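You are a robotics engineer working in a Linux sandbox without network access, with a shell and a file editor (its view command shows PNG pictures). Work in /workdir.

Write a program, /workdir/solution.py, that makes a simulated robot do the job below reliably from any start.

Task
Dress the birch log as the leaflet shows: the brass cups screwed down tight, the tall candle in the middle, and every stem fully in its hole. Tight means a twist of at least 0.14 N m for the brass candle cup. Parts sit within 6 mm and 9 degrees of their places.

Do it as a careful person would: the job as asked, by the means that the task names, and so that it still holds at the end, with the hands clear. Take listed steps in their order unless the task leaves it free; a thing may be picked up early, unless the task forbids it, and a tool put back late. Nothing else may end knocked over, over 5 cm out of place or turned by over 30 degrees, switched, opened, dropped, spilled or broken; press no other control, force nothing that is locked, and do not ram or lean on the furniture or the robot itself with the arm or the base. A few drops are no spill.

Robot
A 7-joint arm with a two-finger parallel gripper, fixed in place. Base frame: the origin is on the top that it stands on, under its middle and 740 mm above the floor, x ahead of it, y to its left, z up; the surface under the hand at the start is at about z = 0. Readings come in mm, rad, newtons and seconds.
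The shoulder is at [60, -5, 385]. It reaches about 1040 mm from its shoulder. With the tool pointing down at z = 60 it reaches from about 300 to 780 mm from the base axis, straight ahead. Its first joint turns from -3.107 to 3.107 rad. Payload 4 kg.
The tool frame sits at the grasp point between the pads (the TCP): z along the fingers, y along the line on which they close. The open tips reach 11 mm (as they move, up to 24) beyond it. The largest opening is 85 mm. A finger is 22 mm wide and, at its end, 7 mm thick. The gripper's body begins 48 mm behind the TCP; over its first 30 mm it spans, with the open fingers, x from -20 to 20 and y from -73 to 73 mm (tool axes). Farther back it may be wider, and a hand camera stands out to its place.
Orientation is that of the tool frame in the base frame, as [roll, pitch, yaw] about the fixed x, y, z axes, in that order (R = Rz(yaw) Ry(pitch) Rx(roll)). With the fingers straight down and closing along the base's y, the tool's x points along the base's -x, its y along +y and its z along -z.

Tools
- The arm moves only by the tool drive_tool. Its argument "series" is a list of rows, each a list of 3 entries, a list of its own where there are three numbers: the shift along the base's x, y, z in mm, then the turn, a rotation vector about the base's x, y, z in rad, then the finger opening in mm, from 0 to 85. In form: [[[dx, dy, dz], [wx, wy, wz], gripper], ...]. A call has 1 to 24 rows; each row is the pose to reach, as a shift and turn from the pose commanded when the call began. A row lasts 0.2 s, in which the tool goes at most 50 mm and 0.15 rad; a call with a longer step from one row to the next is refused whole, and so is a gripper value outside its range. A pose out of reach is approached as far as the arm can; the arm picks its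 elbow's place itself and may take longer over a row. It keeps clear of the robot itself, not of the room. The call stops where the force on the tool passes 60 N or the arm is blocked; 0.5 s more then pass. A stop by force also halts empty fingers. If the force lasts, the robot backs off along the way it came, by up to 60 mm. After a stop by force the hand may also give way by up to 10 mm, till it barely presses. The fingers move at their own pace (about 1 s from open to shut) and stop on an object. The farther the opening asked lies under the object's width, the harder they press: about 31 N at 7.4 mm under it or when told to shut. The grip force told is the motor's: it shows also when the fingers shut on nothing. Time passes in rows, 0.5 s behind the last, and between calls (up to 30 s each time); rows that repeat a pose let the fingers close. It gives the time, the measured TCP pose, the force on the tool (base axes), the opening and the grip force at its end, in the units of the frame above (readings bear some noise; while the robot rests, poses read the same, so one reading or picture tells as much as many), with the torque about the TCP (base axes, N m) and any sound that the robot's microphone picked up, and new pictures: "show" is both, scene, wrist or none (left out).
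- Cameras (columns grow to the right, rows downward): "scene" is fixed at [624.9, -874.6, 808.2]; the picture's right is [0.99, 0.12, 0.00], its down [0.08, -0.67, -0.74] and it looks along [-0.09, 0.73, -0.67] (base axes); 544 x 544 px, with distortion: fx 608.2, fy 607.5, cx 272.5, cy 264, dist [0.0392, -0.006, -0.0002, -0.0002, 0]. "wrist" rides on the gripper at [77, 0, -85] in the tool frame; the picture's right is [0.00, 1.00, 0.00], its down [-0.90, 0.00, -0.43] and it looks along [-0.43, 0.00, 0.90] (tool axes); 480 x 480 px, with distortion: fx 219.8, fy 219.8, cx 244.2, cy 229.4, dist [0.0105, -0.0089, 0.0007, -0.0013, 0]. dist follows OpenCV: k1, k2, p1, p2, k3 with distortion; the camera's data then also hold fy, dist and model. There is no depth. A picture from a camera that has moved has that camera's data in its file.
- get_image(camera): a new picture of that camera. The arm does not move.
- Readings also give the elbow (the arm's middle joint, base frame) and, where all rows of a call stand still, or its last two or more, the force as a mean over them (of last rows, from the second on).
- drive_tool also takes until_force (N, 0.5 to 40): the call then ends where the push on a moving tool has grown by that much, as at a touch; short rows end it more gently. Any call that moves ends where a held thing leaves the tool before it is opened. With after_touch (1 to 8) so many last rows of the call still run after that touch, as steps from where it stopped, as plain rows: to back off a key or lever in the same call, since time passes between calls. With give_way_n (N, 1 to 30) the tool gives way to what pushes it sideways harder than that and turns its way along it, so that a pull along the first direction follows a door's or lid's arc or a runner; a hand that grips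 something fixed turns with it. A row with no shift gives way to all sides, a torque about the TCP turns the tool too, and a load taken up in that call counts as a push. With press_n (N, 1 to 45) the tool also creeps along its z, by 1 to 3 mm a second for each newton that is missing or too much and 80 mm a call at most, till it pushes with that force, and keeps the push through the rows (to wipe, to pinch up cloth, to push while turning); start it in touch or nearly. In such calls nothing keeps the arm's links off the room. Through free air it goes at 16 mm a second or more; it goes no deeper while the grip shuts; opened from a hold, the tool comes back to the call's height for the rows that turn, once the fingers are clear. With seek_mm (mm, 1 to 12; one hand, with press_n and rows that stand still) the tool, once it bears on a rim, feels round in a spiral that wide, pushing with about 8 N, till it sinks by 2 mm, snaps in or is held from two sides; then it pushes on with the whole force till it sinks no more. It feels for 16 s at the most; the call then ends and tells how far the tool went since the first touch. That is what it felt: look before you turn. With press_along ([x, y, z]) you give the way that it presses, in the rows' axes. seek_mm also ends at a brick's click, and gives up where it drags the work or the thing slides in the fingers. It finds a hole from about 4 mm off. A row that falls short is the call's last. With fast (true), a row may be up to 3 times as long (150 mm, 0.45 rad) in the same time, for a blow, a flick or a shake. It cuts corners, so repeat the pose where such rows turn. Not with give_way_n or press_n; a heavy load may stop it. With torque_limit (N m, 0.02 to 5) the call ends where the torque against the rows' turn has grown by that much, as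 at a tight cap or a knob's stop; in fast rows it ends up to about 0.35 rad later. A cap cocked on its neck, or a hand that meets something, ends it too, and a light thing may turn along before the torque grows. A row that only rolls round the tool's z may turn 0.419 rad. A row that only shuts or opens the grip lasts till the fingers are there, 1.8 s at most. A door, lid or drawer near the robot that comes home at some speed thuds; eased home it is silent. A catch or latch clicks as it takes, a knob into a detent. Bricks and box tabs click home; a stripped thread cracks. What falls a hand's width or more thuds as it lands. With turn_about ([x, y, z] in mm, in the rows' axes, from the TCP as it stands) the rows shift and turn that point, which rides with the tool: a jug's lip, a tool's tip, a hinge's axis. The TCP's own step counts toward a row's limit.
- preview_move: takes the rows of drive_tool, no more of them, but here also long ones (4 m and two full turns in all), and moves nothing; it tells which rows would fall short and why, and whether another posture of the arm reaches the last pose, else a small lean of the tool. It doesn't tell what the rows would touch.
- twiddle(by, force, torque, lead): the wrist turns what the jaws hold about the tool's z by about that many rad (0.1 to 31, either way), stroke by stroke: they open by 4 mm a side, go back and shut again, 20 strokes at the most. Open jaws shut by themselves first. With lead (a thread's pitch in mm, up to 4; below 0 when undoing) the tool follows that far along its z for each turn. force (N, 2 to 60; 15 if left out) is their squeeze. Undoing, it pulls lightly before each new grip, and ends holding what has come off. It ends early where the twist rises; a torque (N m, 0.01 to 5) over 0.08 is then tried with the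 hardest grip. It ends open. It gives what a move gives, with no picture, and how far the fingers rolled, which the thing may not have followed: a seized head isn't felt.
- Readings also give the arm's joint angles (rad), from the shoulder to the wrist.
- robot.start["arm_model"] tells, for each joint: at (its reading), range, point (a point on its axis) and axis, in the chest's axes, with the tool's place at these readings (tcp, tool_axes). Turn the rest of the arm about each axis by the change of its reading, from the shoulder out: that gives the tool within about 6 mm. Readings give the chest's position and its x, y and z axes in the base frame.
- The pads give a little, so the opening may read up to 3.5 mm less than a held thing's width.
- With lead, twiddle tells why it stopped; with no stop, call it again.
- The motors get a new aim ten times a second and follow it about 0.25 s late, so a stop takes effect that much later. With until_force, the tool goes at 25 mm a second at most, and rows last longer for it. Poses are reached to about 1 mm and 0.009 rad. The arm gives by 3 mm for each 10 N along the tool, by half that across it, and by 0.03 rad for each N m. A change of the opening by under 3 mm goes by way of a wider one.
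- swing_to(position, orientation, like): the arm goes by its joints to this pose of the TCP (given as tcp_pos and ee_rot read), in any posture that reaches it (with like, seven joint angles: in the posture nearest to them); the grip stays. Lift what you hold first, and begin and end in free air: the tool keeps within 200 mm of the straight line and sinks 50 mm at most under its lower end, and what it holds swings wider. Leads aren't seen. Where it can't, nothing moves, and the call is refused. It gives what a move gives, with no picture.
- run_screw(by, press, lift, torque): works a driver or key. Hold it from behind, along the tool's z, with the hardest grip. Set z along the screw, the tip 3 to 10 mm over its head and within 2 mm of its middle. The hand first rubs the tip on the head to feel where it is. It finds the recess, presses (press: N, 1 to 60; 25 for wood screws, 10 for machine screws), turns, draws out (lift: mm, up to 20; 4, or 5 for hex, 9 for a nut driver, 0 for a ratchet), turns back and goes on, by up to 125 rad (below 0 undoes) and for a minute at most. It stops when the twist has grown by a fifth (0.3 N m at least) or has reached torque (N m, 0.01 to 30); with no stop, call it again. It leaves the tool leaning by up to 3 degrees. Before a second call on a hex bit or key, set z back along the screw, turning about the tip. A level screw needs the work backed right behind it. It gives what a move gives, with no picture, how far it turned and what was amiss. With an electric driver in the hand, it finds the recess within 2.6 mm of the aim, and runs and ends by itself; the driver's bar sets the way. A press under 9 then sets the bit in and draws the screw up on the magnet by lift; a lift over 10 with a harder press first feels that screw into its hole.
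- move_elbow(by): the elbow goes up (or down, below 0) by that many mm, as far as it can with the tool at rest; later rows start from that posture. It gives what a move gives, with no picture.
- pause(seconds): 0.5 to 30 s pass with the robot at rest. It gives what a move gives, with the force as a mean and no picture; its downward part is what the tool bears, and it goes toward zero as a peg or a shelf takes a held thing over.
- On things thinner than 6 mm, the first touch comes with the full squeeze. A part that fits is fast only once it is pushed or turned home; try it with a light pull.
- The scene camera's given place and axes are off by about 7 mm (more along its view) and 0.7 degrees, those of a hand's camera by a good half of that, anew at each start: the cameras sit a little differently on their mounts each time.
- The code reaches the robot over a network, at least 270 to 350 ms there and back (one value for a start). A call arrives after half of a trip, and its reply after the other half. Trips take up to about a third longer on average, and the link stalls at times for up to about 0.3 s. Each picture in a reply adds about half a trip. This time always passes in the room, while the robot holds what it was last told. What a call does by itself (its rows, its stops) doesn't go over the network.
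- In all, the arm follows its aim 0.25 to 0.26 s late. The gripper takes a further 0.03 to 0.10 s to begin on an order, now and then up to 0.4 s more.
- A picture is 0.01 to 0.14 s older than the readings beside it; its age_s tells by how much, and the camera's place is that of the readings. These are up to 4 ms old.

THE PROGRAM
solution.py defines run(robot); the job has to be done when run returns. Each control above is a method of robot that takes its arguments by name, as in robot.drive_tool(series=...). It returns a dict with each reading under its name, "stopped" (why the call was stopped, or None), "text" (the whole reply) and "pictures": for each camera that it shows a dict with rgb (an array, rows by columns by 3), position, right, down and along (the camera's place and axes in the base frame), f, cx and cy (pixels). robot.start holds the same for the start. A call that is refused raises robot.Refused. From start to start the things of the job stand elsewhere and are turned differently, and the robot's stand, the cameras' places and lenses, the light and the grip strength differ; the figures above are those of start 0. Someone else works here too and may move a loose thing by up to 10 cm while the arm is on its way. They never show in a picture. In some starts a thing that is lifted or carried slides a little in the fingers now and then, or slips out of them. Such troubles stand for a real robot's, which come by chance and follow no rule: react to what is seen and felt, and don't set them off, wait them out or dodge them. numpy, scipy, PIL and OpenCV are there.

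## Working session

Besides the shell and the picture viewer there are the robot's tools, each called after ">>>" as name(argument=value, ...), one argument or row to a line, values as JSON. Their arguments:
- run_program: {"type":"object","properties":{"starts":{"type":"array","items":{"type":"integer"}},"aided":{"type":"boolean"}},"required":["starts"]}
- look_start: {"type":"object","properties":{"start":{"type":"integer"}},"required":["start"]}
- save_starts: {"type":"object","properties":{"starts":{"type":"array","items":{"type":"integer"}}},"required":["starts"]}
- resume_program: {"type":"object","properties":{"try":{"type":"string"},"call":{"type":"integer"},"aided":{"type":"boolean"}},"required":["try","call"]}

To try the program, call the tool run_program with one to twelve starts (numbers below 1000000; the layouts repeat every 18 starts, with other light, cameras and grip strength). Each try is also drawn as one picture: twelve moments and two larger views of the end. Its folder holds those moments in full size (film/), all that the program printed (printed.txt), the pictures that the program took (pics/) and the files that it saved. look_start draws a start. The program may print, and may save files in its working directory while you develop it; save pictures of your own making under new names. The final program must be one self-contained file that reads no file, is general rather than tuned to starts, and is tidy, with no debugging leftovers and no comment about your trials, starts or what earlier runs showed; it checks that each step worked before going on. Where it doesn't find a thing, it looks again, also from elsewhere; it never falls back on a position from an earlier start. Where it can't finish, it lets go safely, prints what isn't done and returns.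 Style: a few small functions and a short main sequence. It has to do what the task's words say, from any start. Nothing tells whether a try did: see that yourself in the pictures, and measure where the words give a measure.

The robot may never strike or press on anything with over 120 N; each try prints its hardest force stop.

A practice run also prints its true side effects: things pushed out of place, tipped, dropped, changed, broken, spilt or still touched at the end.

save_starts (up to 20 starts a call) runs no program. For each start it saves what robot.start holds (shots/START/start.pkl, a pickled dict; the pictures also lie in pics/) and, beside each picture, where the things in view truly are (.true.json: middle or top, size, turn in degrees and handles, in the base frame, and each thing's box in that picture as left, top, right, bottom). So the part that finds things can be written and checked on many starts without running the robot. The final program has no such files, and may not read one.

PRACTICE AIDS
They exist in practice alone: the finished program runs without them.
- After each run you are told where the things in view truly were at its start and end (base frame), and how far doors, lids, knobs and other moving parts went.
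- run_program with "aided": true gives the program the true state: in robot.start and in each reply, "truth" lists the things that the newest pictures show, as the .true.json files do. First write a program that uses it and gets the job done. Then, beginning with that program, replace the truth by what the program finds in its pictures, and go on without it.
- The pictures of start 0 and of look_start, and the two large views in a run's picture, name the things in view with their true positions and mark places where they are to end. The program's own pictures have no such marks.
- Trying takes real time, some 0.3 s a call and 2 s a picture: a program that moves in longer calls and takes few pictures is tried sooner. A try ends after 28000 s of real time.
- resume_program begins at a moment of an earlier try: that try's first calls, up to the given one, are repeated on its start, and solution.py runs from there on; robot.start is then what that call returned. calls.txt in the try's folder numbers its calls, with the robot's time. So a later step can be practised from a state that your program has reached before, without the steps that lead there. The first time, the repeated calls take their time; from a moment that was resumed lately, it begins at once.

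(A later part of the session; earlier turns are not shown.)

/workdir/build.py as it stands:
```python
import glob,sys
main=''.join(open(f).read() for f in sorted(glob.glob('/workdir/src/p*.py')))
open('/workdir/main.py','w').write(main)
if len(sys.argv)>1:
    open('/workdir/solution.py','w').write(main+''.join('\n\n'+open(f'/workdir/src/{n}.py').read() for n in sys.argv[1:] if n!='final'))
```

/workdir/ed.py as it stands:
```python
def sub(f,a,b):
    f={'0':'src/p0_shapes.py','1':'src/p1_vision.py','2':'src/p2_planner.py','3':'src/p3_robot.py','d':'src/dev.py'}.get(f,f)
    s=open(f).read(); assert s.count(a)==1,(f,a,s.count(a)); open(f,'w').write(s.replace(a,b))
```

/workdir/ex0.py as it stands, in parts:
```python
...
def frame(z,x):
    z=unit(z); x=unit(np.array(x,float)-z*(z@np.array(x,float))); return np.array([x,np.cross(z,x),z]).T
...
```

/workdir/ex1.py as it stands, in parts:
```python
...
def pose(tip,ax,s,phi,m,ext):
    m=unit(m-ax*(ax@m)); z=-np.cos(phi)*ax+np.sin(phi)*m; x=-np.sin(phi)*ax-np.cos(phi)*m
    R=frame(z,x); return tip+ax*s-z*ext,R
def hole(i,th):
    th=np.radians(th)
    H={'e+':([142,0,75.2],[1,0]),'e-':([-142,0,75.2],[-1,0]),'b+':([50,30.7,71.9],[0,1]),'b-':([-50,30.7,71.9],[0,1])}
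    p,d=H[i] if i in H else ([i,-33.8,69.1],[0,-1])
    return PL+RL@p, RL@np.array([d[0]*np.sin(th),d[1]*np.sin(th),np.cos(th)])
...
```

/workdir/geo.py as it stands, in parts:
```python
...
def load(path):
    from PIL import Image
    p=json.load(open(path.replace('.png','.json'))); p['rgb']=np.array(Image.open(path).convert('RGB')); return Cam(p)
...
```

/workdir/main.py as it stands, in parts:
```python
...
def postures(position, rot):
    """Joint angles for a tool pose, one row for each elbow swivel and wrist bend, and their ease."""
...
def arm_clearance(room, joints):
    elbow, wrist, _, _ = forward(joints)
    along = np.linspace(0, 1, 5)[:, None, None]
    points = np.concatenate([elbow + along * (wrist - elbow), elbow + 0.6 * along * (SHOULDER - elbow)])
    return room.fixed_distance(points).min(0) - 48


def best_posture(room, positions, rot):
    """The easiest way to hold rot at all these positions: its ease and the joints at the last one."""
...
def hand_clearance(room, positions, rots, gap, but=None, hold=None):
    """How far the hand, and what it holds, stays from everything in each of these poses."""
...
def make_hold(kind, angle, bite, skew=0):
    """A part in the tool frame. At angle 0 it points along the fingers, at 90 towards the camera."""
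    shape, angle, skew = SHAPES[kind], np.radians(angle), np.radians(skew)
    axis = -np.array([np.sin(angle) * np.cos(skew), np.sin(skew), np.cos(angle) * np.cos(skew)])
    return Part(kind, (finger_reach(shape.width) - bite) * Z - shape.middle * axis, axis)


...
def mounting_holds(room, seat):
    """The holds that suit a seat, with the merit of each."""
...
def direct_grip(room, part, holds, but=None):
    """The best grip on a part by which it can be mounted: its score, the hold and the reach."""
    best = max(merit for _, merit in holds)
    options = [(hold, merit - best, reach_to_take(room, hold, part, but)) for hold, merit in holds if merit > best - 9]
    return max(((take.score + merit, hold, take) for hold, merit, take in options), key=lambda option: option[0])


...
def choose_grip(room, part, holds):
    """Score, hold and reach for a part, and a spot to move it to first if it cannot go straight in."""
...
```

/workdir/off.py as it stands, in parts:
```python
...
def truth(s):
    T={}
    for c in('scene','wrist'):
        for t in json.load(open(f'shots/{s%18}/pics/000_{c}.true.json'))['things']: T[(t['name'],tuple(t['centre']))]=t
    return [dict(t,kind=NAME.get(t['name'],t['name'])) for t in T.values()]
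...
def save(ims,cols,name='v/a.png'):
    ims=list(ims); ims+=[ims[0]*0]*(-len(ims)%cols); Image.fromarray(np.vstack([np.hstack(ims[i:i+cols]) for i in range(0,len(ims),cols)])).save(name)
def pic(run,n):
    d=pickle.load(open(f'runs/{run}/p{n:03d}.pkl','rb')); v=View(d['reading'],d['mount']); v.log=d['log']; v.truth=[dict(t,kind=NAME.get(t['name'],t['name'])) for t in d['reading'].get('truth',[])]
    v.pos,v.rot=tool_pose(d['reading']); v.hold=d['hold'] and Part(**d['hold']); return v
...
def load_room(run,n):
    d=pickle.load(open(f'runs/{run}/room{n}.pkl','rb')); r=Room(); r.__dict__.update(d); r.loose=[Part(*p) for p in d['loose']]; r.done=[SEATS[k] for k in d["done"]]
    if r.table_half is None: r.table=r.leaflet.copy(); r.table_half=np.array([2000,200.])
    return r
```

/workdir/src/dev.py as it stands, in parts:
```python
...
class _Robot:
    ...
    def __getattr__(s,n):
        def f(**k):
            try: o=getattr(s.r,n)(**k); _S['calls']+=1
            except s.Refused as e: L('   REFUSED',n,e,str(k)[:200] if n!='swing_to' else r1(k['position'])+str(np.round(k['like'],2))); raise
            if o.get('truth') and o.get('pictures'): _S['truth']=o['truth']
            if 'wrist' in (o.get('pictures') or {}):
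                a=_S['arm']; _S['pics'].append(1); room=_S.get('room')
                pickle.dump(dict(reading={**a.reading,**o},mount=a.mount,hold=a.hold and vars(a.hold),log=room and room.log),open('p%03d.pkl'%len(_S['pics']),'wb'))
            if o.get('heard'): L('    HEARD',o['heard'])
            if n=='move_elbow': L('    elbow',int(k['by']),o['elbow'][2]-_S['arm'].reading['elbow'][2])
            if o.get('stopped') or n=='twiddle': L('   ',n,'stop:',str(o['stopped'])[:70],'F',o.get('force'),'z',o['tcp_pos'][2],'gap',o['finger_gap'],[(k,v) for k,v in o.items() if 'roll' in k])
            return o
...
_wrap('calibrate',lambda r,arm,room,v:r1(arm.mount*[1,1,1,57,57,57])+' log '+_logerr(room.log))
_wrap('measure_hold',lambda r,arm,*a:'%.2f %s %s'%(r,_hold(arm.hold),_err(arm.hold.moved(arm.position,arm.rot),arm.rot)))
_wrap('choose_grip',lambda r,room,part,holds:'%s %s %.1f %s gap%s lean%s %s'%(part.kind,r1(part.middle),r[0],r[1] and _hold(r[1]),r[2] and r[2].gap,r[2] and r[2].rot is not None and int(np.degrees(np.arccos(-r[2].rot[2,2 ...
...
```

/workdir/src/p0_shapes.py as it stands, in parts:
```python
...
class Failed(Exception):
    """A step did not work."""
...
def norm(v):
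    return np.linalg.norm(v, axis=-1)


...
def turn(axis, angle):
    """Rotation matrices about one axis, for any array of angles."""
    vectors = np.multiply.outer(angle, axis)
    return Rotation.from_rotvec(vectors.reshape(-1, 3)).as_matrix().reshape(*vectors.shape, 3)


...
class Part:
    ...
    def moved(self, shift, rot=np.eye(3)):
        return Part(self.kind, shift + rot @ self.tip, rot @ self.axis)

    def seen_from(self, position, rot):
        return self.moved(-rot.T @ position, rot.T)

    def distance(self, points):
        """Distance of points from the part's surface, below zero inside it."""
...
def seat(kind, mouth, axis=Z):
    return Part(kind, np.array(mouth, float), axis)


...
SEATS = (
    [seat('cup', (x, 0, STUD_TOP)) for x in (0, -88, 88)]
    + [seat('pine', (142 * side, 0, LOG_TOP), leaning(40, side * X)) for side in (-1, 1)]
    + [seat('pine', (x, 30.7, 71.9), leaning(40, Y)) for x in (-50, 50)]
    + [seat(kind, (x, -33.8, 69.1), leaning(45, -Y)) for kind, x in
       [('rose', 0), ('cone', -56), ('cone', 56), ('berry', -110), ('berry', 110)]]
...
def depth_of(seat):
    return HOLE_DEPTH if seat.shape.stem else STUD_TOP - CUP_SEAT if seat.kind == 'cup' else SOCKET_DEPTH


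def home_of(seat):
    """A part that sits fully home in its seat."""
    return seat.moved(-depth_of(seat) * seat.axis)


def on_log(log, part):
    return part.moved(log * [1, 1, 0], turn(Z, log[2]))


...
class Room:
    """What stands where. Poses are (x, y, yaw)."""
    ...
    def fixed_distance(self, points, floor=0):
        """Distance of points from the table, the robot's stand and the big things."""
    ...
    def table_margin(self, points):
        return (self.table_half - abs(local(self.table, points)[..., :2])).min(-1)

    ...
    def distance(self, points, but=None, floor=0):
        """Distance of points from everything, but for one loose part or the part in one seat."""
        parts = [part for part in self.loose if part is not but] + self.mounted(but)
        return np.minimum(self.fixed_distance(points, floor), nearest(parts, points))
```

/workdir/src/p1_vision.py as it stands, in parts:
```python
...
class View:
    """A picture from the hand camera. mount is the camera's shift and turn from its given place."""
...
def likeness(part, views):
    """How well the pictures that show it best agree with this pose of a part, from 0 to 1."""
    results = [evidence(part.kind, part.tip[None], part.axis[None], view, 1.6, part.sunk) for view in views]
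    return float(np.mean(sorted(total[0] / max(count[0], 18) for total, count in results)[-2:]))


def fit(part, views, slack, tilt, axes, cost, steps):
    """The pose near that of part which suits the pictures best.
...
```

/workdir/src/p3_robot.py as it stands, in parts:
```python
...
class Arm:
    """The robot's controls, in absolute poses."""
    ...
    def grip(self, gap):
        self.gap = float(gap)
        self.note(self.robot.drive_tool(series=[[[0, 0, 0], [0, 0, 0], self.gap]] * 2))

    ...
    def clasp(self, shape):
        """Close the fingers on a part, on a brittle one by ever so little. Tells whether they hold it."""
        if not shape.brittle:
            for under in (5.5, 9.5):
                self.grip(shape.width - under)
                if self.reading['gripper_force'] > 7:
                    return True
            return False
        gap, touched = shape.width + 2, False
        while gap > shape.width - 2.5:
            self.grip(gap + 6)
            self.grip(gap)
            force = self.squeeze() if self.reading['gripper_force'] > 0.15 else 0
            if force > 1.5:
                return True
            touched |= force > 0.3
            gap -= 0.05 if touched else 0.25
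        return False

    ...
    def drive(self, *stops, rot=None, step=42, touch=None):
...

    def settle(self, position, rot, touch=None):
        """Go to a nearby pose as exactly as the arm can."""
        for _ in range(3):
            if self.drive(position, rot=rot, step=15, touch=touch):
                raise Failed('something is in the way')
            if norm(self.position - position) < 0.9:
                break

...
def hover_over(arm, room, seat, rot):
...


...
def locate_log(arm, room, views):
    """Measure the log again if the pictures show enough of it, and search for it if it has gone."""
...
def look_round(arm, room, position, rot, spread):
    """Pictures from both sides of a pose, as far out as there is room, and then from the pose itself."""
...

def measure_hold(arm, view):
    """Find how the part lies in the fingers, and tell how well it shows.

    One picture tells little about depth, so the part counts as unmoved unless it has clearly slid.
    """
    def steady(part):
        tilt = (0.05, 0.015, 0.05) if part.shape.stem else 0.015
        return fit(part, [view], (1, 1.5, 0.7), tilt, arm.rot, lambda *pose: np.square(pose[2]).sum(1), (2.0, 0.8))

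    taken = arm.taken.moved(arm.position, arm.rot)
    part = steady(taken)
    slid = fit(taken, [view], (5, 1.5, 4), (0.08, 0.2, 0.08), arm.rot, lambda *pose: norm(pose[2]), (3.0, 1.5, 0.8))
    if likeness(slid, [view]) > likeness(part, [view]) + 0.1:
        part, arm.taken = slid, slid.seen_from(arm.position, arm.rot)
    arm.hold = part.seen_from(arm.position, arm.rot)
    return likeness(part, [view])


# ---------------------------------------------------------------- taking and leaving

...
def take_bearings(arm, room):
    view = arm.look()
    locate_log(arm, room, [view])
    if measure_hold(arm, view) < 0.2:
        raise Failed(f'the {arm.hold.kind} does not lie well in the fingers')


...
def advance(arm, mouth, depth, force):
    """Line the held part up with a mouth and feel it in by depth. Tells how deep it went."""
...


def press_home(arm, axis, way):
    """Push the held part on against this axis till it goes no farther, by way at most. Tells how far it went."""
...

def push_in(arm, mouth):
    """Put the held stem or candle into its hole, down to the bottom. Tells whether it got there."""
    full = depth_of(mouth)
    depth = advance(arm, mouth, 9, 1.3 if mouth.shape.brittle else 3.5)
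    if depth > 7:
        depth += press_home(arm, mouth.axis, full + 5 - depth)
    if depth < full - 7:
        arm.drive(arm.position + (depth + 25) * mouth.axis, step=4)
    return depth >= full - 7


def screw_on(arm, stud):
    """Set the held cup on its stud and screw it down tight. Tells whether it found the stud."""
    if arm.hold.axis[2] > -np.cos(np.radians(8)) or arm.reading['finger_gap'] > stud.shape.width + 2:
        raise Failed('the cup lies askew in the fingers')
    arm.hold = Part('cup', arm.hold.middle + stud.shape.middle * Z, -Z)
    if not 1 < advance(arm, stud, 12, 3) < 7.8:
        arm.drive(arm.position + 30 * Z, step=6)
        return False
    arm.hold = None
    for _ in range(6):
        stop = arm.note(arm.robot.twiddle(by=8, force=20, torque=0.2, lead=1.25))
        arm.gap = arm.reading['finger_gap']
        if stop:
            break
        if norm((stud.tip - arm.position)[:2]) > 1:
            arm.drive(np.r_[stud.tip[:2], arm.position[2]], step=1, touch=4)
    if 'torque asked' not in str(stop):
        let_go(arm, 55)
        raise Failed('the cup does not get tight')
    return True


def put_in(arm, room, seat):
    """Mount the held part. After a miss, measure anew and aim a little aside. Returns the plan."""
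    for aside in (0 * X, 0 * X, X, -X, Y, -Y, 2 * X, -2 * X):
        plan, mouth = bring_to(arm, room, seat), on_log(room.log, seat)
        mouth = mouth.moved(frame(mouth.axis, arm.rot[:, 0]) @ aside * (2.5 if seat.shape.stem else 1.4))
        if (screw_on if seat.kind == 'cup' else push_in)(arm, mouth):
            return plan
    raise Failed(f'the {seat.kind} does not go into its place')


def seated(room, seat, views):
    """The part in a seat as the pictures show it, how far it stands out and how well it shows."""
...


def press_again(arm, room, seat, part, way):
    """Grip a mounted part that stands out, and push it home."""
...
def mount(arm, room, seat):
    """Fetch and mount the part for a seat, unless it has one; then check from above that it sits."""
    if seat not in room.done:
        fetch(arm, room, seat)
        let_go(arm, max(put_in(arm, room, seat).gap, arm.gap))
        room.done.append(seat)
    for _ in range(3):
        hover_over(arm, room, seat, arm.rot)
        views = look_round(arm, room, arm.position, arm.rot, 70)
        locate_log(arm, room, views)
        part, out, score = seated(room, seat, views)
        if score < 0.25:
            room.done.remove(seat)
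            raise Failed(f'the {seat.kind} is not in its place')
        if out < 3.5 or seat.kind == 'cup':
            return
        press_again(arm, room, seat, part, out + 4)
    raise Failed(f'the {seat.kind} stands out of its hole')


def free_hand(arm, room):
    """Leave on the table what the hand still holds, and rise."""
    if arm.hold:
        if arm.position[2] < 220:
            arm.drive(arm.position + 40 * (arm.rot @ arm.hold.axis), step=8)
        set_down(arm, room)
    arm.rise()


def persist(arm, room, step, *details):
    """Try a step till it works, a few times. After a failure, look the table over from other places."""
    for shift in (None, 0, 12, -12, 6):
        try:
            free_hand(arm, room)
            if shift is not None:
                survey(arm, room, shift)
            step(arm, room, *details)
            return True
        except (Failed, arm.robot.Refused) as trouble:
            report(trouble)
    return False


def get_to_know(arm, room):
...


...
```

```bash
cd /workdir
python3 - <<'E'
from ed import sub
sub('3','''            for under in (5.5, 9.5):
                self.grip(shape.width - under)
                if self.reading['gripper_force'] > 7:
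                    return True
            return False
''','''            self.grip(shape.width - 5.5)
            if self.reading['gripper_force'] < 13:
                self.grip(shape.width - 9)
            return self.reading['gripper_force'] > 7
''')
s=open('src/p3_robot.py').read()
a=s.index('def measure_hold'); b=s.index('# ---------------------------------------------------------------- taking and leaving')
s=s[:a]+'''def measure_hold(arm, view):
    """Find how the part lies in the fingers, and tell whether that is known well enough to mount it.

    One picture tells little about depth, so the part counts as unmoved unless it has clearly slid.
    The ragged head of a stem that has slid does not show exactly where its tip is.
    """
    taken = arm.taken.moved(arm.position, arm.rot)
    tilt = (0.05, 0.015, 0.05) if taken.shape.stem else 0.015
    part = fit(taken, [view], (1, 1.5, 0.7), tilt, arm.rot, lambda *pose: np.square(pose[2]).sum(1), (2.0, 0.8))
    other = fit(taken, [view], (5, 1.5, 4), (0.08, 0.2, 0.08), arm.rot, lambda *pose: norm(pose[2]), (3.0, 1.5, 0.8))
    slid = likeness(other, [view]) > likeness(part, [view]) + 0.22
    if slid:
        part, arm.taken = other, other.seen_from(arm.position, arm.rot)
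    arm.hold = part.seen_from(arm.position, arm.rot)
    return likeness(part, [view]) > 0.2 and not (slid and part.shape.stem)


'''+s[b:]
s=s.replace('''    if measure_hold(arm, view) < 0.2:
        raise Failed(f'the {arm.hold.kind} does not lie well in the fingers')''','''    if not measure_hold(arm, view):
        raise Failed(f'the {arm.hold.kind} has slid in the fingers')''')
a=s.index('def push_in'); b=s.index('def screw_on')
s=s[:a]+'''def push_in(arm, mouth):
    """Put the held stem or candle into its hole. Tells whether it met the bottom where that should be.

    The light grip on a brittle part lets it slide there instead.
    """
    shape, full = mouth.shape, depth_of(mouth)
    depth = advance(arm, mouth, 9, 1.3 if shape.brittle else 2.5)
    if depth > (7 if shape.brittle else 3):
        depth += press_home(arm, mouth.axis, full + 6 - depth)
    if full - (3.5 if shape.stem else 6) < depth < full + (9 if shape.brittle else 4):
        return True
    arm.drive(arm.position + (depth + 25) * mouth.axis, step=4)
    return False


'''+s[b:]
s=s.replace("(0 * X, 0 * X, X, -X, Y, -Y, 2 * X, -2 * X)","(0 * X, X, -X, Y, -Y)")
a=s.index('    for _ in range(3):\n        hover_over(arm, room, seat, arm.rot)'); b=s.index('def free_hand')
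s=s[:a]+'''    hover_over(arm, room, seat, arm.rot)
    views = look_round(arm, room, arm.position, arm.rot, 70)
    locate_log(arm, room, views)
    part, out, score = seated(room, seat, views)
    if score < 0.25:
        room.done.remove(seat)
        raise Failed(f'the {seat.kind} is not in its place')
    if out > 7.5 and seat.kind != 'cup':
        press_again(arm, room, seat, part, out + 4)


'''+s[b:]
s=s.replace("for shift in (None, 0, 12, -12, 6):","for shift in (None, 0, 12, -12, 6, -6, 9, -9):")
open('src/p3_robot.py','w').write(s)
sub('d',"lambda r,arm,*a:'%.2f %s %s'%(r,_hold","lambda r,arm,view:'%.2f %s %s'%(likeness(arm.hold.moved(arm.position,arm.rot),[view]),_hold")
sub('d',"pickle.dump(dict(reading={**a.reading,**o},mount=a.mount,hold=a.hold and vars(a.hold),log=room and room.log),open('p%03d.pkl'%len(_S['pics']),'wb'))",
"""w=o['pictures']['wrist']; rd={**a.reading,**o,'text':'','pictures':{'wrist':{**w,'rgb':cv2.imencode('.png',w['rgb'])[1].tobytes()}}}
                with open('p%03d.pkl'%len(_S['pics']),'wb') as fh: pickle.dump(dict(reading=rd,mount=a.mount,hold=a.hold and dict(vars(a.hold)),log=room and room.log),fh)""")
s=open('off.py').read()
s=s.replace("""'rb')); v=View(d['reading'],d['mount'])""","""'rb')); w=d['reading']['pictures']['wrist']
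    if isinstance(w['rgb'],bytes): w['rgb']=cv2.imdecode(np.frombuffer(w['rgb'],np.uint8),1)
    v=View(d['reading'],d['mount'])""")
open('off.py','w').write(s)
E
cat > src/ex6.py <<'E'
def _run(robot):
    arm, room = Arm(robot), Room()
    arm.drive(np.r_[arm.position[:2], max(arm.position[2], 350)])
    get_to_know(arm, room)
E
du -sh runs; for r in runs/01[0-7]_start*; do find $r -name 'p[0-9]*.pkl' | sort | tail -n +17 | xargs -r rm; done; du -sh runs; python3 build.py dev ex6
grep -h fit_log runs/019_start*/log.txt | awk '$7=="q" && $10>=60 && $5!~/[0-9][0-9][0-9]/ {h[int($8*10)]++} END{for(i=0;i<10;i++) printf "%d:%d ",i,h[i]}'
```

```text
2.2G	runs
1.6G	runs
0:2 1:6 2:0 3:0 4:16 5:84 6:113 7:90 8:91 9:0 
```

>>> run_program(
  starts=[29,31,33,35],
  aided=true,
)

```text
start 29: the program ran to its end; ended at 85 s after 36 calls; force stops 0; side effects: none; picture: runs/020_start29/film.png
truly, at the start (base frame, mm): birch log middle [326.0, -80.0, 43.0], turned 46.0 degrees; short candle middle [273.0, 188.0, 53.0], turned -16.0 degrees; tall candle middle [220.0, 203.0, 73.0], turned -16.0 degrees; short candle middle [326.0, 173.0, 53.0], turned -16.0 degrees; pine cone middle [487.0, -416.0, 22.0], turned -128.0 degrees; berry sprig middle [815.0, -96.0, 13.0], turned -144.0 degrees; pine cone middle [457.0, -252.0, 22.0], turned 50.0 degrees; white rose middle [617.0, -62.0, 15.0], turned -145.0 degrees; pine sprig middle [888.0, -217.0, 24.0], turned -19.0 degrees; berry sprig middle [635.0, -345.0, 55.0], turned 53.0 degrees; pine sprig middle [497.0, -165.0, 24.0], turned 36.0 degrees; pine sprig middle [806.0, -393.0, 24.0], turned -73.0 degrees; pine sprig middle [523.0, -81.0, 24.0], turned -131.0 degrees; brass candle cup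 middle [347.0, 75.0, 17.0], turned 62.0 degrees; brass candle cup middle [272.0, 340.0, 17.0], turned -29.0 degrees; brass candle cup middle [142.0, 246.0, 17.0], turned -23.0 degrees
truly, at the end (base frame, mm): birch log middle [326.0, -80.0, 43.0], turned 46.0 degrees; short candle middle [273.0, 188.0, 53.0], turned -16.0 degrees; short candle middle [326.0, 173.0, 53.0], turned -16.0 degrees; pine cone middle [487.0, -416.0, 22.0], turned -128.0 degrees; berry sprig middle [815.0, -96.0, 13.0], turned -144.0 degrees; pine cone middle [457.0, -252.0, 22.0], turned 50.0 degrees; white rose middle [617.0, -62.0, 15.0], turned -145.0 degrees; pine sprig middle [888.0, -217.0, 24.0], turned -19.0 degrees; berry sprig middle [635.0, -345.0, 55.0], turned 53.0 degrees; pine sprig middle [497.0, -165.0, 24.0], turned 36.0 degrees; pine sprig middle [806.0, -393.0, 24.0], turned -73.0 degrees; pine sprig middle [523.0, -81.0, 24.0], turned -131.0 degrees; brass candle cup middle [347.0, 75.0, 17.0], turned 62.0 degrees; brass candle cup middle [142.0, 246.0, 17.0], turned -23.0 degrees; candle block middle [273.0, 188.0, 14.0], turned -16.0 degrees; candle log leaflet middle [635.0, 176.0, 133.0], turned -45.0 degrees

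start 31: the program ran to its end; ended at 97 s after 38 calls; force stops 0; side effects: none; picture: runs/020_start31/film.png
truly, at the start (base frame, mm): birch log middle [325.0, 162.0, 43.0], turned -25.0 degrees; short candle middle [145.0, 394.0, 53.0], turned -46.0 degrees; tall candle middle [107.0, 434.0, 73.0], turned -46.0 degrees; short candle middle [184.0, 355.0, 53.0], turned -46.0 degrees; pine cone middle [677.0, -3.0, 22.0], turned 153.0 degrees; berry sprig middle [256.0, -31.0, 14.0], turned 17.0 degrees; pine cone middle [742.0, -55.0, 22.0], turned -82.0 degrees; white rose middle [424.0, -112.0, 51.0], turned -33.0 degrees; pine sprig middle [211.0, -133.0, 24.0], turned 9.0 degrees; berry sprig middle [334.0, -256.0, 14.0], turned -34.0 degrees; pine sprig middle [435.0, -304.0, 24.0], turned -170.0 degrees; pine sprig middle [606.0, 30.0, 29.0], turned 133.0 degrees; pine sprig middle [620.0, -138.0, 55.0], turned 176.0 degrees; brass candle cup middle [185.0, 72.0, 17.0], turned 39.0 degrees; brass candle cup middle [199.0, 472.0, 17.0], turned 137.0 degrees; brass candle cup middle [83.0, 329.0, 17.0], turned -141.0 degrees
truly, at the end (base frame, mm): birch log middle [325.0, 162.0, 43.0], turned -25.0 degrees; short candle middle [145.0, 394.0, 53.0], turned -46.0 degrees; tall candle middle [107.0, 434.0, 73.0], turned -46.0 degrees; short candle middle [184.0, 355.0, 53.0], turned -46.0 degrees; pine cone middle [677.0, -3.0, 22.0], turned 153.0 degrees; berry sprig middle [256.0, -31.0, 14.0], turned 17.0 degrees; pine cone middle [742.0, -55.0, 22.0], turned -82.0 degrees; white rose middle [424.0, -112.0, 51.0], turned -33.0 degrees; pine sprig middle [211.0, -133.0, 24.0], turned 9.0 degrees; berry sprig middle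 [334.0, -256.0, 14.0], turned -34.0 degrees; pine sprig middle [435.0, -304.0, 24.0], turned -170.0 degrees; pine sprig middle [606.0, 30.0, 29.0], turned 133.0 degrees; pine sprig middle [620.0, -138.0, 55.0], turned 176.0 degrees; brass candle cup middle [185.0, 72.0, 17.0], turned 39.0 degrees; brass candle cup middle [199.0, 472.0, 17.0], turned 137.0 degrees; brass candle cup middle [83.0, 329.0, 17.0], turned -141.0 degrees

start 33: the program ran to its end; ended at 97 s after 37 calls; force stops 0; side effects: none; picture: runs/020_start33/film.png
truly, at the start (base frame, mm): birch log middle [317.0, 135.0, 43.0], turned -46.0 degrees; short candle middle [70.0, 346.0, 53.0], turned -73.0 degrees; tall candle middle [54.0, 398.0, 73.0], turned -73.0 degrees; short candle middle [86.0, 293.0, 53.0], turned -73.0 degrees; pine cone middle [455.0, -317.0, 22.0], turned -94.0 degrees; berry sprig middle [667.0, -292.0, 13.0], turned -171.0 degrees; pine cone middle [731.0, 17.0, 22.0], turned 96.0 degrees; white rose middle [531.0, 92.0, 15.0], turned -99.0 degrees; pine sprig middle [533.0, -110.0, 70.0], turned -45.0 degrees; berry sprig middle [521.0, -221.0, 55.0], turned -41.0 degrees; pine sprig middle [271.0, -121.0, 24.0], turned -158.0 degrees; pine sprig middle [728.0, -166.0, 24.0], turned -35.0 degrees; pine sprig middle [610.0, 39.0, 24.0], turned 102.0 degrees; brass candle cup middle [151.0, -36.0, 17.0], turned 103.0 degrees; brass candle cup middle [195.0, 464.0, 17.0], turned -50.0 degrees; brass candle cup middle [406.0, 193.0, 17.0], turned 14.0 degrees
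truly, at the end (base frame, mm): birch log middle [317.0, 135.0, 43.0], turned -46.0 degrees; short candle middle [70.0, 346.0, 53.0], turned -73.0 degrees; tall candle middle [54.0, 398.0, 73.0], turned -73.0 degrees; short candle middle [86.0, 293.0, 53.0], turned -73.0 degrees; pine cone middle [455.0, -317.0, 22.0], turned -94.0 degrees; berry sprig middle [667.0, -292.0, 13.0], turned -171.0 degrees; pine cone middle [731.0, 17.0, 22.0], turned 96.0 degrees; white rose middle [531.0, 92.0, 15.0], turned -99.0 degrees; pine sprig middle [533.0, -110.0, 70.0], turned -45.0 degrees; berry sprig middle [521.0, -221.0, 55.0], turned -41.0 degrees; pine sprig middle [271.0, -121.0, 24.0], turned -158.0 degrees; pine sprig middle [728.0, -166.0, 24.0], turned -35.0 degrees; pine sprig middle [610.0, 39.0, 24.0], turned 102.0 degrees; brass candle cup middle [151.0, -36.0, 17.0], turned 103.0 degrees; brass candle cup middle [195.0, 464.0, 17.0], turned -50.0 degrees; brass candle cup middle [406.0, 193.0, 17.0], turned 14.0 degrees

start 35: the program ran to its end; ended at 97 s after 37 calls; force stops 0; side effects: none; picture: runs/020_start35/film.png
truly, at the start (base frame, mm): birch log middle [449.0, -11.0, 43.0], turned -45.0 degrees; short candle middle [283.0, 210.0, 53.0], turned -49.0 degrees; tall candle middle [247.0, 251.0, 73.0], turned -49.0 degrees; short candle middle [319.0, 168.0, 53.0], turned -49.0 degrees; pine cone middle [422.0, -149.0, 22.0], turned -62.0 degrees; berry sprig middle [644.0, -33.0, 13.0], turned -92.0 degrees; pine cone middle [517.0, -400.0, 22.0], turned 104.0 degrees; white rose middle [788.0, -366.0, 39.0], turned 40.0 degrees; pine sprig middle [611.0, -304.0, 69.0], turned 148.0 degrees; berry sprig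 middle [751.0, -87.0, 14.0], turned 114.0 degrees; pine sprig middle [471.0, -230.0, 24.0], turned -47.0 degrees; pine sprig middle [853.0, -344.0, 24.0], turned 41.0 degrees; pine sprig middle [911.0, -148.0, 24.0], turned -64.0 degrees; brass candle cup middle [364.0, -115.0, 17.0], turned 65.0 degrees; brass candle cup middle [346.0, 305.0, 17.0], turned 30.0 degrees; brass candle cup middle [144.0, 338.0, 17.0], turned -119.0 degrees
truly, at the end (base frame, mm): birch log middle [449.0, -11.0, 43.0], turned -45.0 degrees; short candle middle [283.0, 210.0, 53.0], turned -49.0 degrees; tall candle middle [247.0, 251.0, 73.0], turned -49.0 degrees; short candle middle [319.0, 168.0, 53.0], turned -49.0 degrees; pine cone middle [422.0, -149.0, 22.0], turned -62.0 degrees; berry sprig middle [644.0, -33.0, 13.0], turned -92.0 degrees; pine cone middle [517.0, -400.0, 22.0], turned 104.0 degrees; white rose middle [788.0, -366.0, 39.0], turned 40.0 degrees; pine sprig middle [611.0, -304.0, 69.0], turned 148.0 degrees; berry sprig middle [751.0, -87.0, 14.0], turned 114.0 degrees; pine sprig middle [471.0, -230.0, 24.0], turned -47.0 degrees; pine sprig middle [853.0, -344.0, 24.0], turned 41.0 degrees; pine sprig middle [911.0, -148.0, 24.0], turned -64.0 degrees; brass candle cup middle [364.0, -115.0, 17.0], turned 65.0 degrees; brass candle cup middle [144.0, 338.0, 17.0], turned -119.0 degrees; candle log leaflet middle [635.0, 176.0, 133.0], turned -45.0 degrees
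```

```bash
cd /workdir && cat > t7.py <<'E'
from off import *
import sys
D=pickle.load(open('v/t1.pkl','rb'))
RUN={0:'019_start18',1:'013_start1',2:'019_start20',3:'013_start3',5:'018_start5',7:'018_start7',9:'013_start9',10:'018_start10',11:'020_start29',12:'019_start30',13:'020_start31',14:'019_start32',15:'020_start33',16:'013_start16',17:'020_start35'}
def room_of(s):
    if s in RUN: room=load_room(RUN[s],1)
    else:
        room=Room(); room.__dict__.update({k:v for k,v in D[s].items() if k!='mount'}); room.loose=pickle.load(open(f'v/parts{s}.pkl','rb')); room.done=[]
        if room.table_half is None: room.table=room.leaflet.copy(); room.table_half=np.array([2000,200.])
        row=np.array([p.tip[:2] for p in room.loose if 'candle' in p.kind]); a=np.linalg.svd(row-row.mean(0))[2][0]; room.rack=np.r_[row.mean(0),np.arctan2(a[1],a[0])]
    room.loose=[Part(p.kind,p.tip,p.axis,p.axis[2]>.93) for p in room.loose]
    return room
def ang(h): return int(round(np.degrees(np.arctan2(-h.axis[0],-h.axis[2]))))
if __name__=='__main__':
  for s in map(int,sys.argv[1:]):
    room=room_of(s); out=[]; T0=time.time(); T=truth(s)
    for p in room.loose:
        t=min((t for t in T if t['kind']==p.kind),key=lambda t:norm(t['centre']-p.middle)); e=norm(p.tip+p.axis*t['size'][2]/2-t['centre'])
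        if e>8: out.append('SURVEY %s e%.0f'%(p.kind,e))
    for k,st in enumerate(SEATS):
        holds=mounting_holds(room,st); opts=[(direct_grip(room,p,holds),p) for p in room.loose if p.kind==st.kind]
        if not opts: out.append('MISSING '+st.kind); room.done.append(st); continue
        (sc,h,take),p=max(opts,key=lambda o:o[0][0]); m=max(m for _,m in holds); txt='%d%s[%.0f] %.0f'%(k,st.kind[:4],m,sc)
        if sc<=0:
            r=choose_grip(room,p,holds); txt+=' r%d ->%.0f'%(norm(p.middle),r[0])+(' MOVE a%d sk%d'%(ang(r[1]),np.degrees(np.arcsin(r[1].axis[1]))) if r[3] else ''); sc=r[0]+2*bool(r[3])
        if sc<-2 or m<-3: out.append(txt)
        room.loose.remove(p); room.done.append(st)
    print(s,'; '.join(out),flush=True)
E
export OMP_NUM_THREADS=1; timeout 560 python3 t7.py 15 13 11 17 9 16 3 1 0 & timeout 560 python3 t7.py 4 6 8 5 7 10 12 14 2; wait
```

```text
15 8cone[-4] 3
4 SURVEY rose e40; 8cone[3] -18 r298 ->-4 MOVE a-135 sk0; 9cone[-0] -99 r441 ->-7 MOVE a120 sk0
13 8cone[0] -99 r682 ->-9 MOVE a105 sk0; 10berr[-9] 5
6 8cone[3] -99 r440 ->-13 MOVE a120 sk0; 9cone[3] -99 r729 ->-5 MOVE a120 sk0
11 1cup[-102] 4
17 8cone[3] -6 r441 ->-6
8 5pine[3] -22 r582 ->-4 MOVE a90 sk25
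5 8cone[-3] -99 r631 ->-6 MOVE a105 sk0; 10berr[-3] 5
9 4pine[3] -13 r972 ->-4 MOVE a45 sk-25; 9cone[3] -99 r412 ->-4 MOVE a150 sk0
7 9cone[3] -99 r945 ->-4 MOVE a165 sk-50
16 MISSING berry
10 8cone[3] -99 r500 ->-10 MOVE a105 sk0
3 7rose[3] -40 r300 ->-40; 8cone[3] -3 r520 ->-3; 9cone[-0] -99 r248 ->-99; 11berr[1] -15 r241 ->-11 MOVE a30 sk0
12 8cone[3] -99 r816 ->-11 MOVE a105 sk0
1 SURVEY short candle e55; 6pine[3] -99 r738 ->-8 MOVE a-105 sk50
14 SURVEY cup e205; 8cone[2] -2 r619 ->-2
0 6pine[3] -99 r642 ->-6 MOVE a135 sk50; 8cone[2] -99 r591 ->-9 MOVE a90 sk0
2 SURVEY cup e101; 8cone[1] -32 r320 ->-8 MOVE a-75 sk0; 10berr[-8] 7
```

```bash
cd /workdir && cat > top.py <<'E'
from t7 import *
def topview(room,extra=[],S=1.0):
    xs=np.arange(-200,1050,2/S); ys=np.arange(650,-600,-2/S); P=np.stack([*np.meshgrid(xs,ys),np.zeros((len(ys),len(xs)))],-1)
    im=np.full(P.shape,235,np.uint8); im[room.table_margin(P)<0]=150
    for z,c in ((75,(200,200,170)),(20,(190,150,90))): im[room.fixed_distance(P+z*Z,-999)<0]=c
    for r in (240,720): im[abs(norm(P[...,:2]-(60,0))-r)<1.5]=(120,120,255)
    C={'red':(220,0,0),'brass':(200,160,0),'green':(0,130,0),'brown':(110,60,20),'white':(255,255,255)}
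    for p in room.loose+extra:
        for z in (5,20,45,70): im[p.distance(P+z*Z)<0]=C[p.shape.colour]
        cv2.line(im,*[(int((q[0]+200)*S/2),int((650-q[1])*S/2)) for q in (p.tip,p.middle)],(0,0,0),1)
    for h in SEATS[3:12]: q=on_log(room.log,h).tip; cv2.circle(im,(int((q[0]+200)*S/2),int((650-q[1])*S/2)),2,(0,0,0),-1)
    return im
if __name__=='__main__': save([topview(room_of(int(s)),S=.8) for s in sys.argv[1:]],3)
E
OMP_NUM_THREADS=1 python3 top.py 3 11 6 13 12 10; python3 - <<'E'
import pickle,numpy as np
d=pickle.load(open('/workdir/shots/11/start.pkl','rb')); print([ (j['range']) for j in (d['arm_model']['joints'] if 'joints' in d['arm_model'] else d['arm_model'])])
from t7 import *
room=room_of(11); h=make_hold('cup',0,9); home=on_log(room.log,home_of(SEATS[1])); print(home.tip)
for roll in range(0,360,60):
    rot=frame(-Z,turn(Z,np.radians(roll))@X); pos=home.tip-rot@h.tip; j,e=postures(pos,rot); k=e.argmax(); print(roll,e.max().round(2),j[k].round(2),arm_clearance(room,j)[k].round(),hand_clearance(room,pos[None],rot,41).round(),best_posture(room,[pos,pos+34*Z,np.r_[pos[:2],290]],rot)[0].round(2))
E
```

```text
Traceback (most recent call last):
  File "<stdin>", line 2, in <module>
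TypeError: string indices must be integers, not 'str'
```

View /workdir/v/a.png

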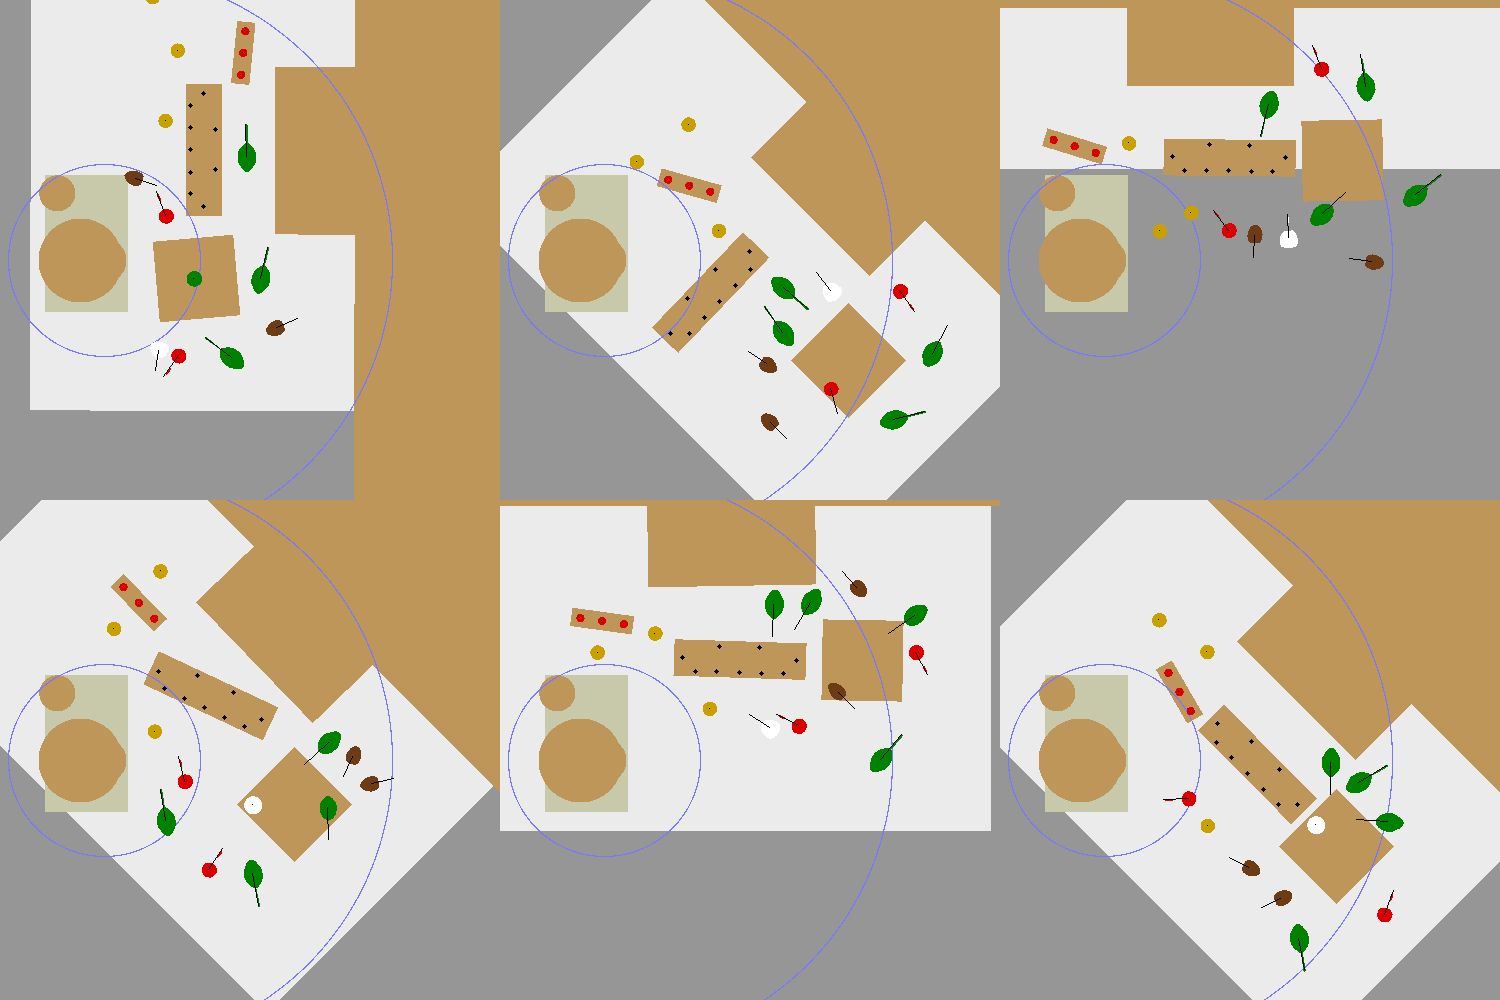

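```bash
cd /workdir && ls && wc -l src/*.py
```

```text
ba.py
build.py
cm.py
cs.py
cs2.py
ed.py
ex0.py
ex1.py
geo.py
holds.py
kin.py
lg.sh
main.py
mont.py
off.py
pics
runs
shots
slides.py
solution.py
src
src_019
start0
t1.py
t10.py
t11.py
t12.py
t13.py
t14.py
t15.py
t16.py
t17.py
t18.py
t19.py
t2.py
t20.py
t21.py
t22.py
t23.py
t24.py
t25.py
t3.py
t4.py
t5.py
t6.py
t7.py
t8.py
t9.py
top.py
tt.py
v
x0.npy
   78 src/dev.py
   24 src/ex2.py
   32 src/ex3.py
   28 src/ex4.py
   36 src/ex5.py
    4 src/ex6.py
  256 src/p0_shapes.py
  419 src/p1_vision.py
  248 src/p2_planner.py
  469 src/p3_robot.py
 1594 total
```

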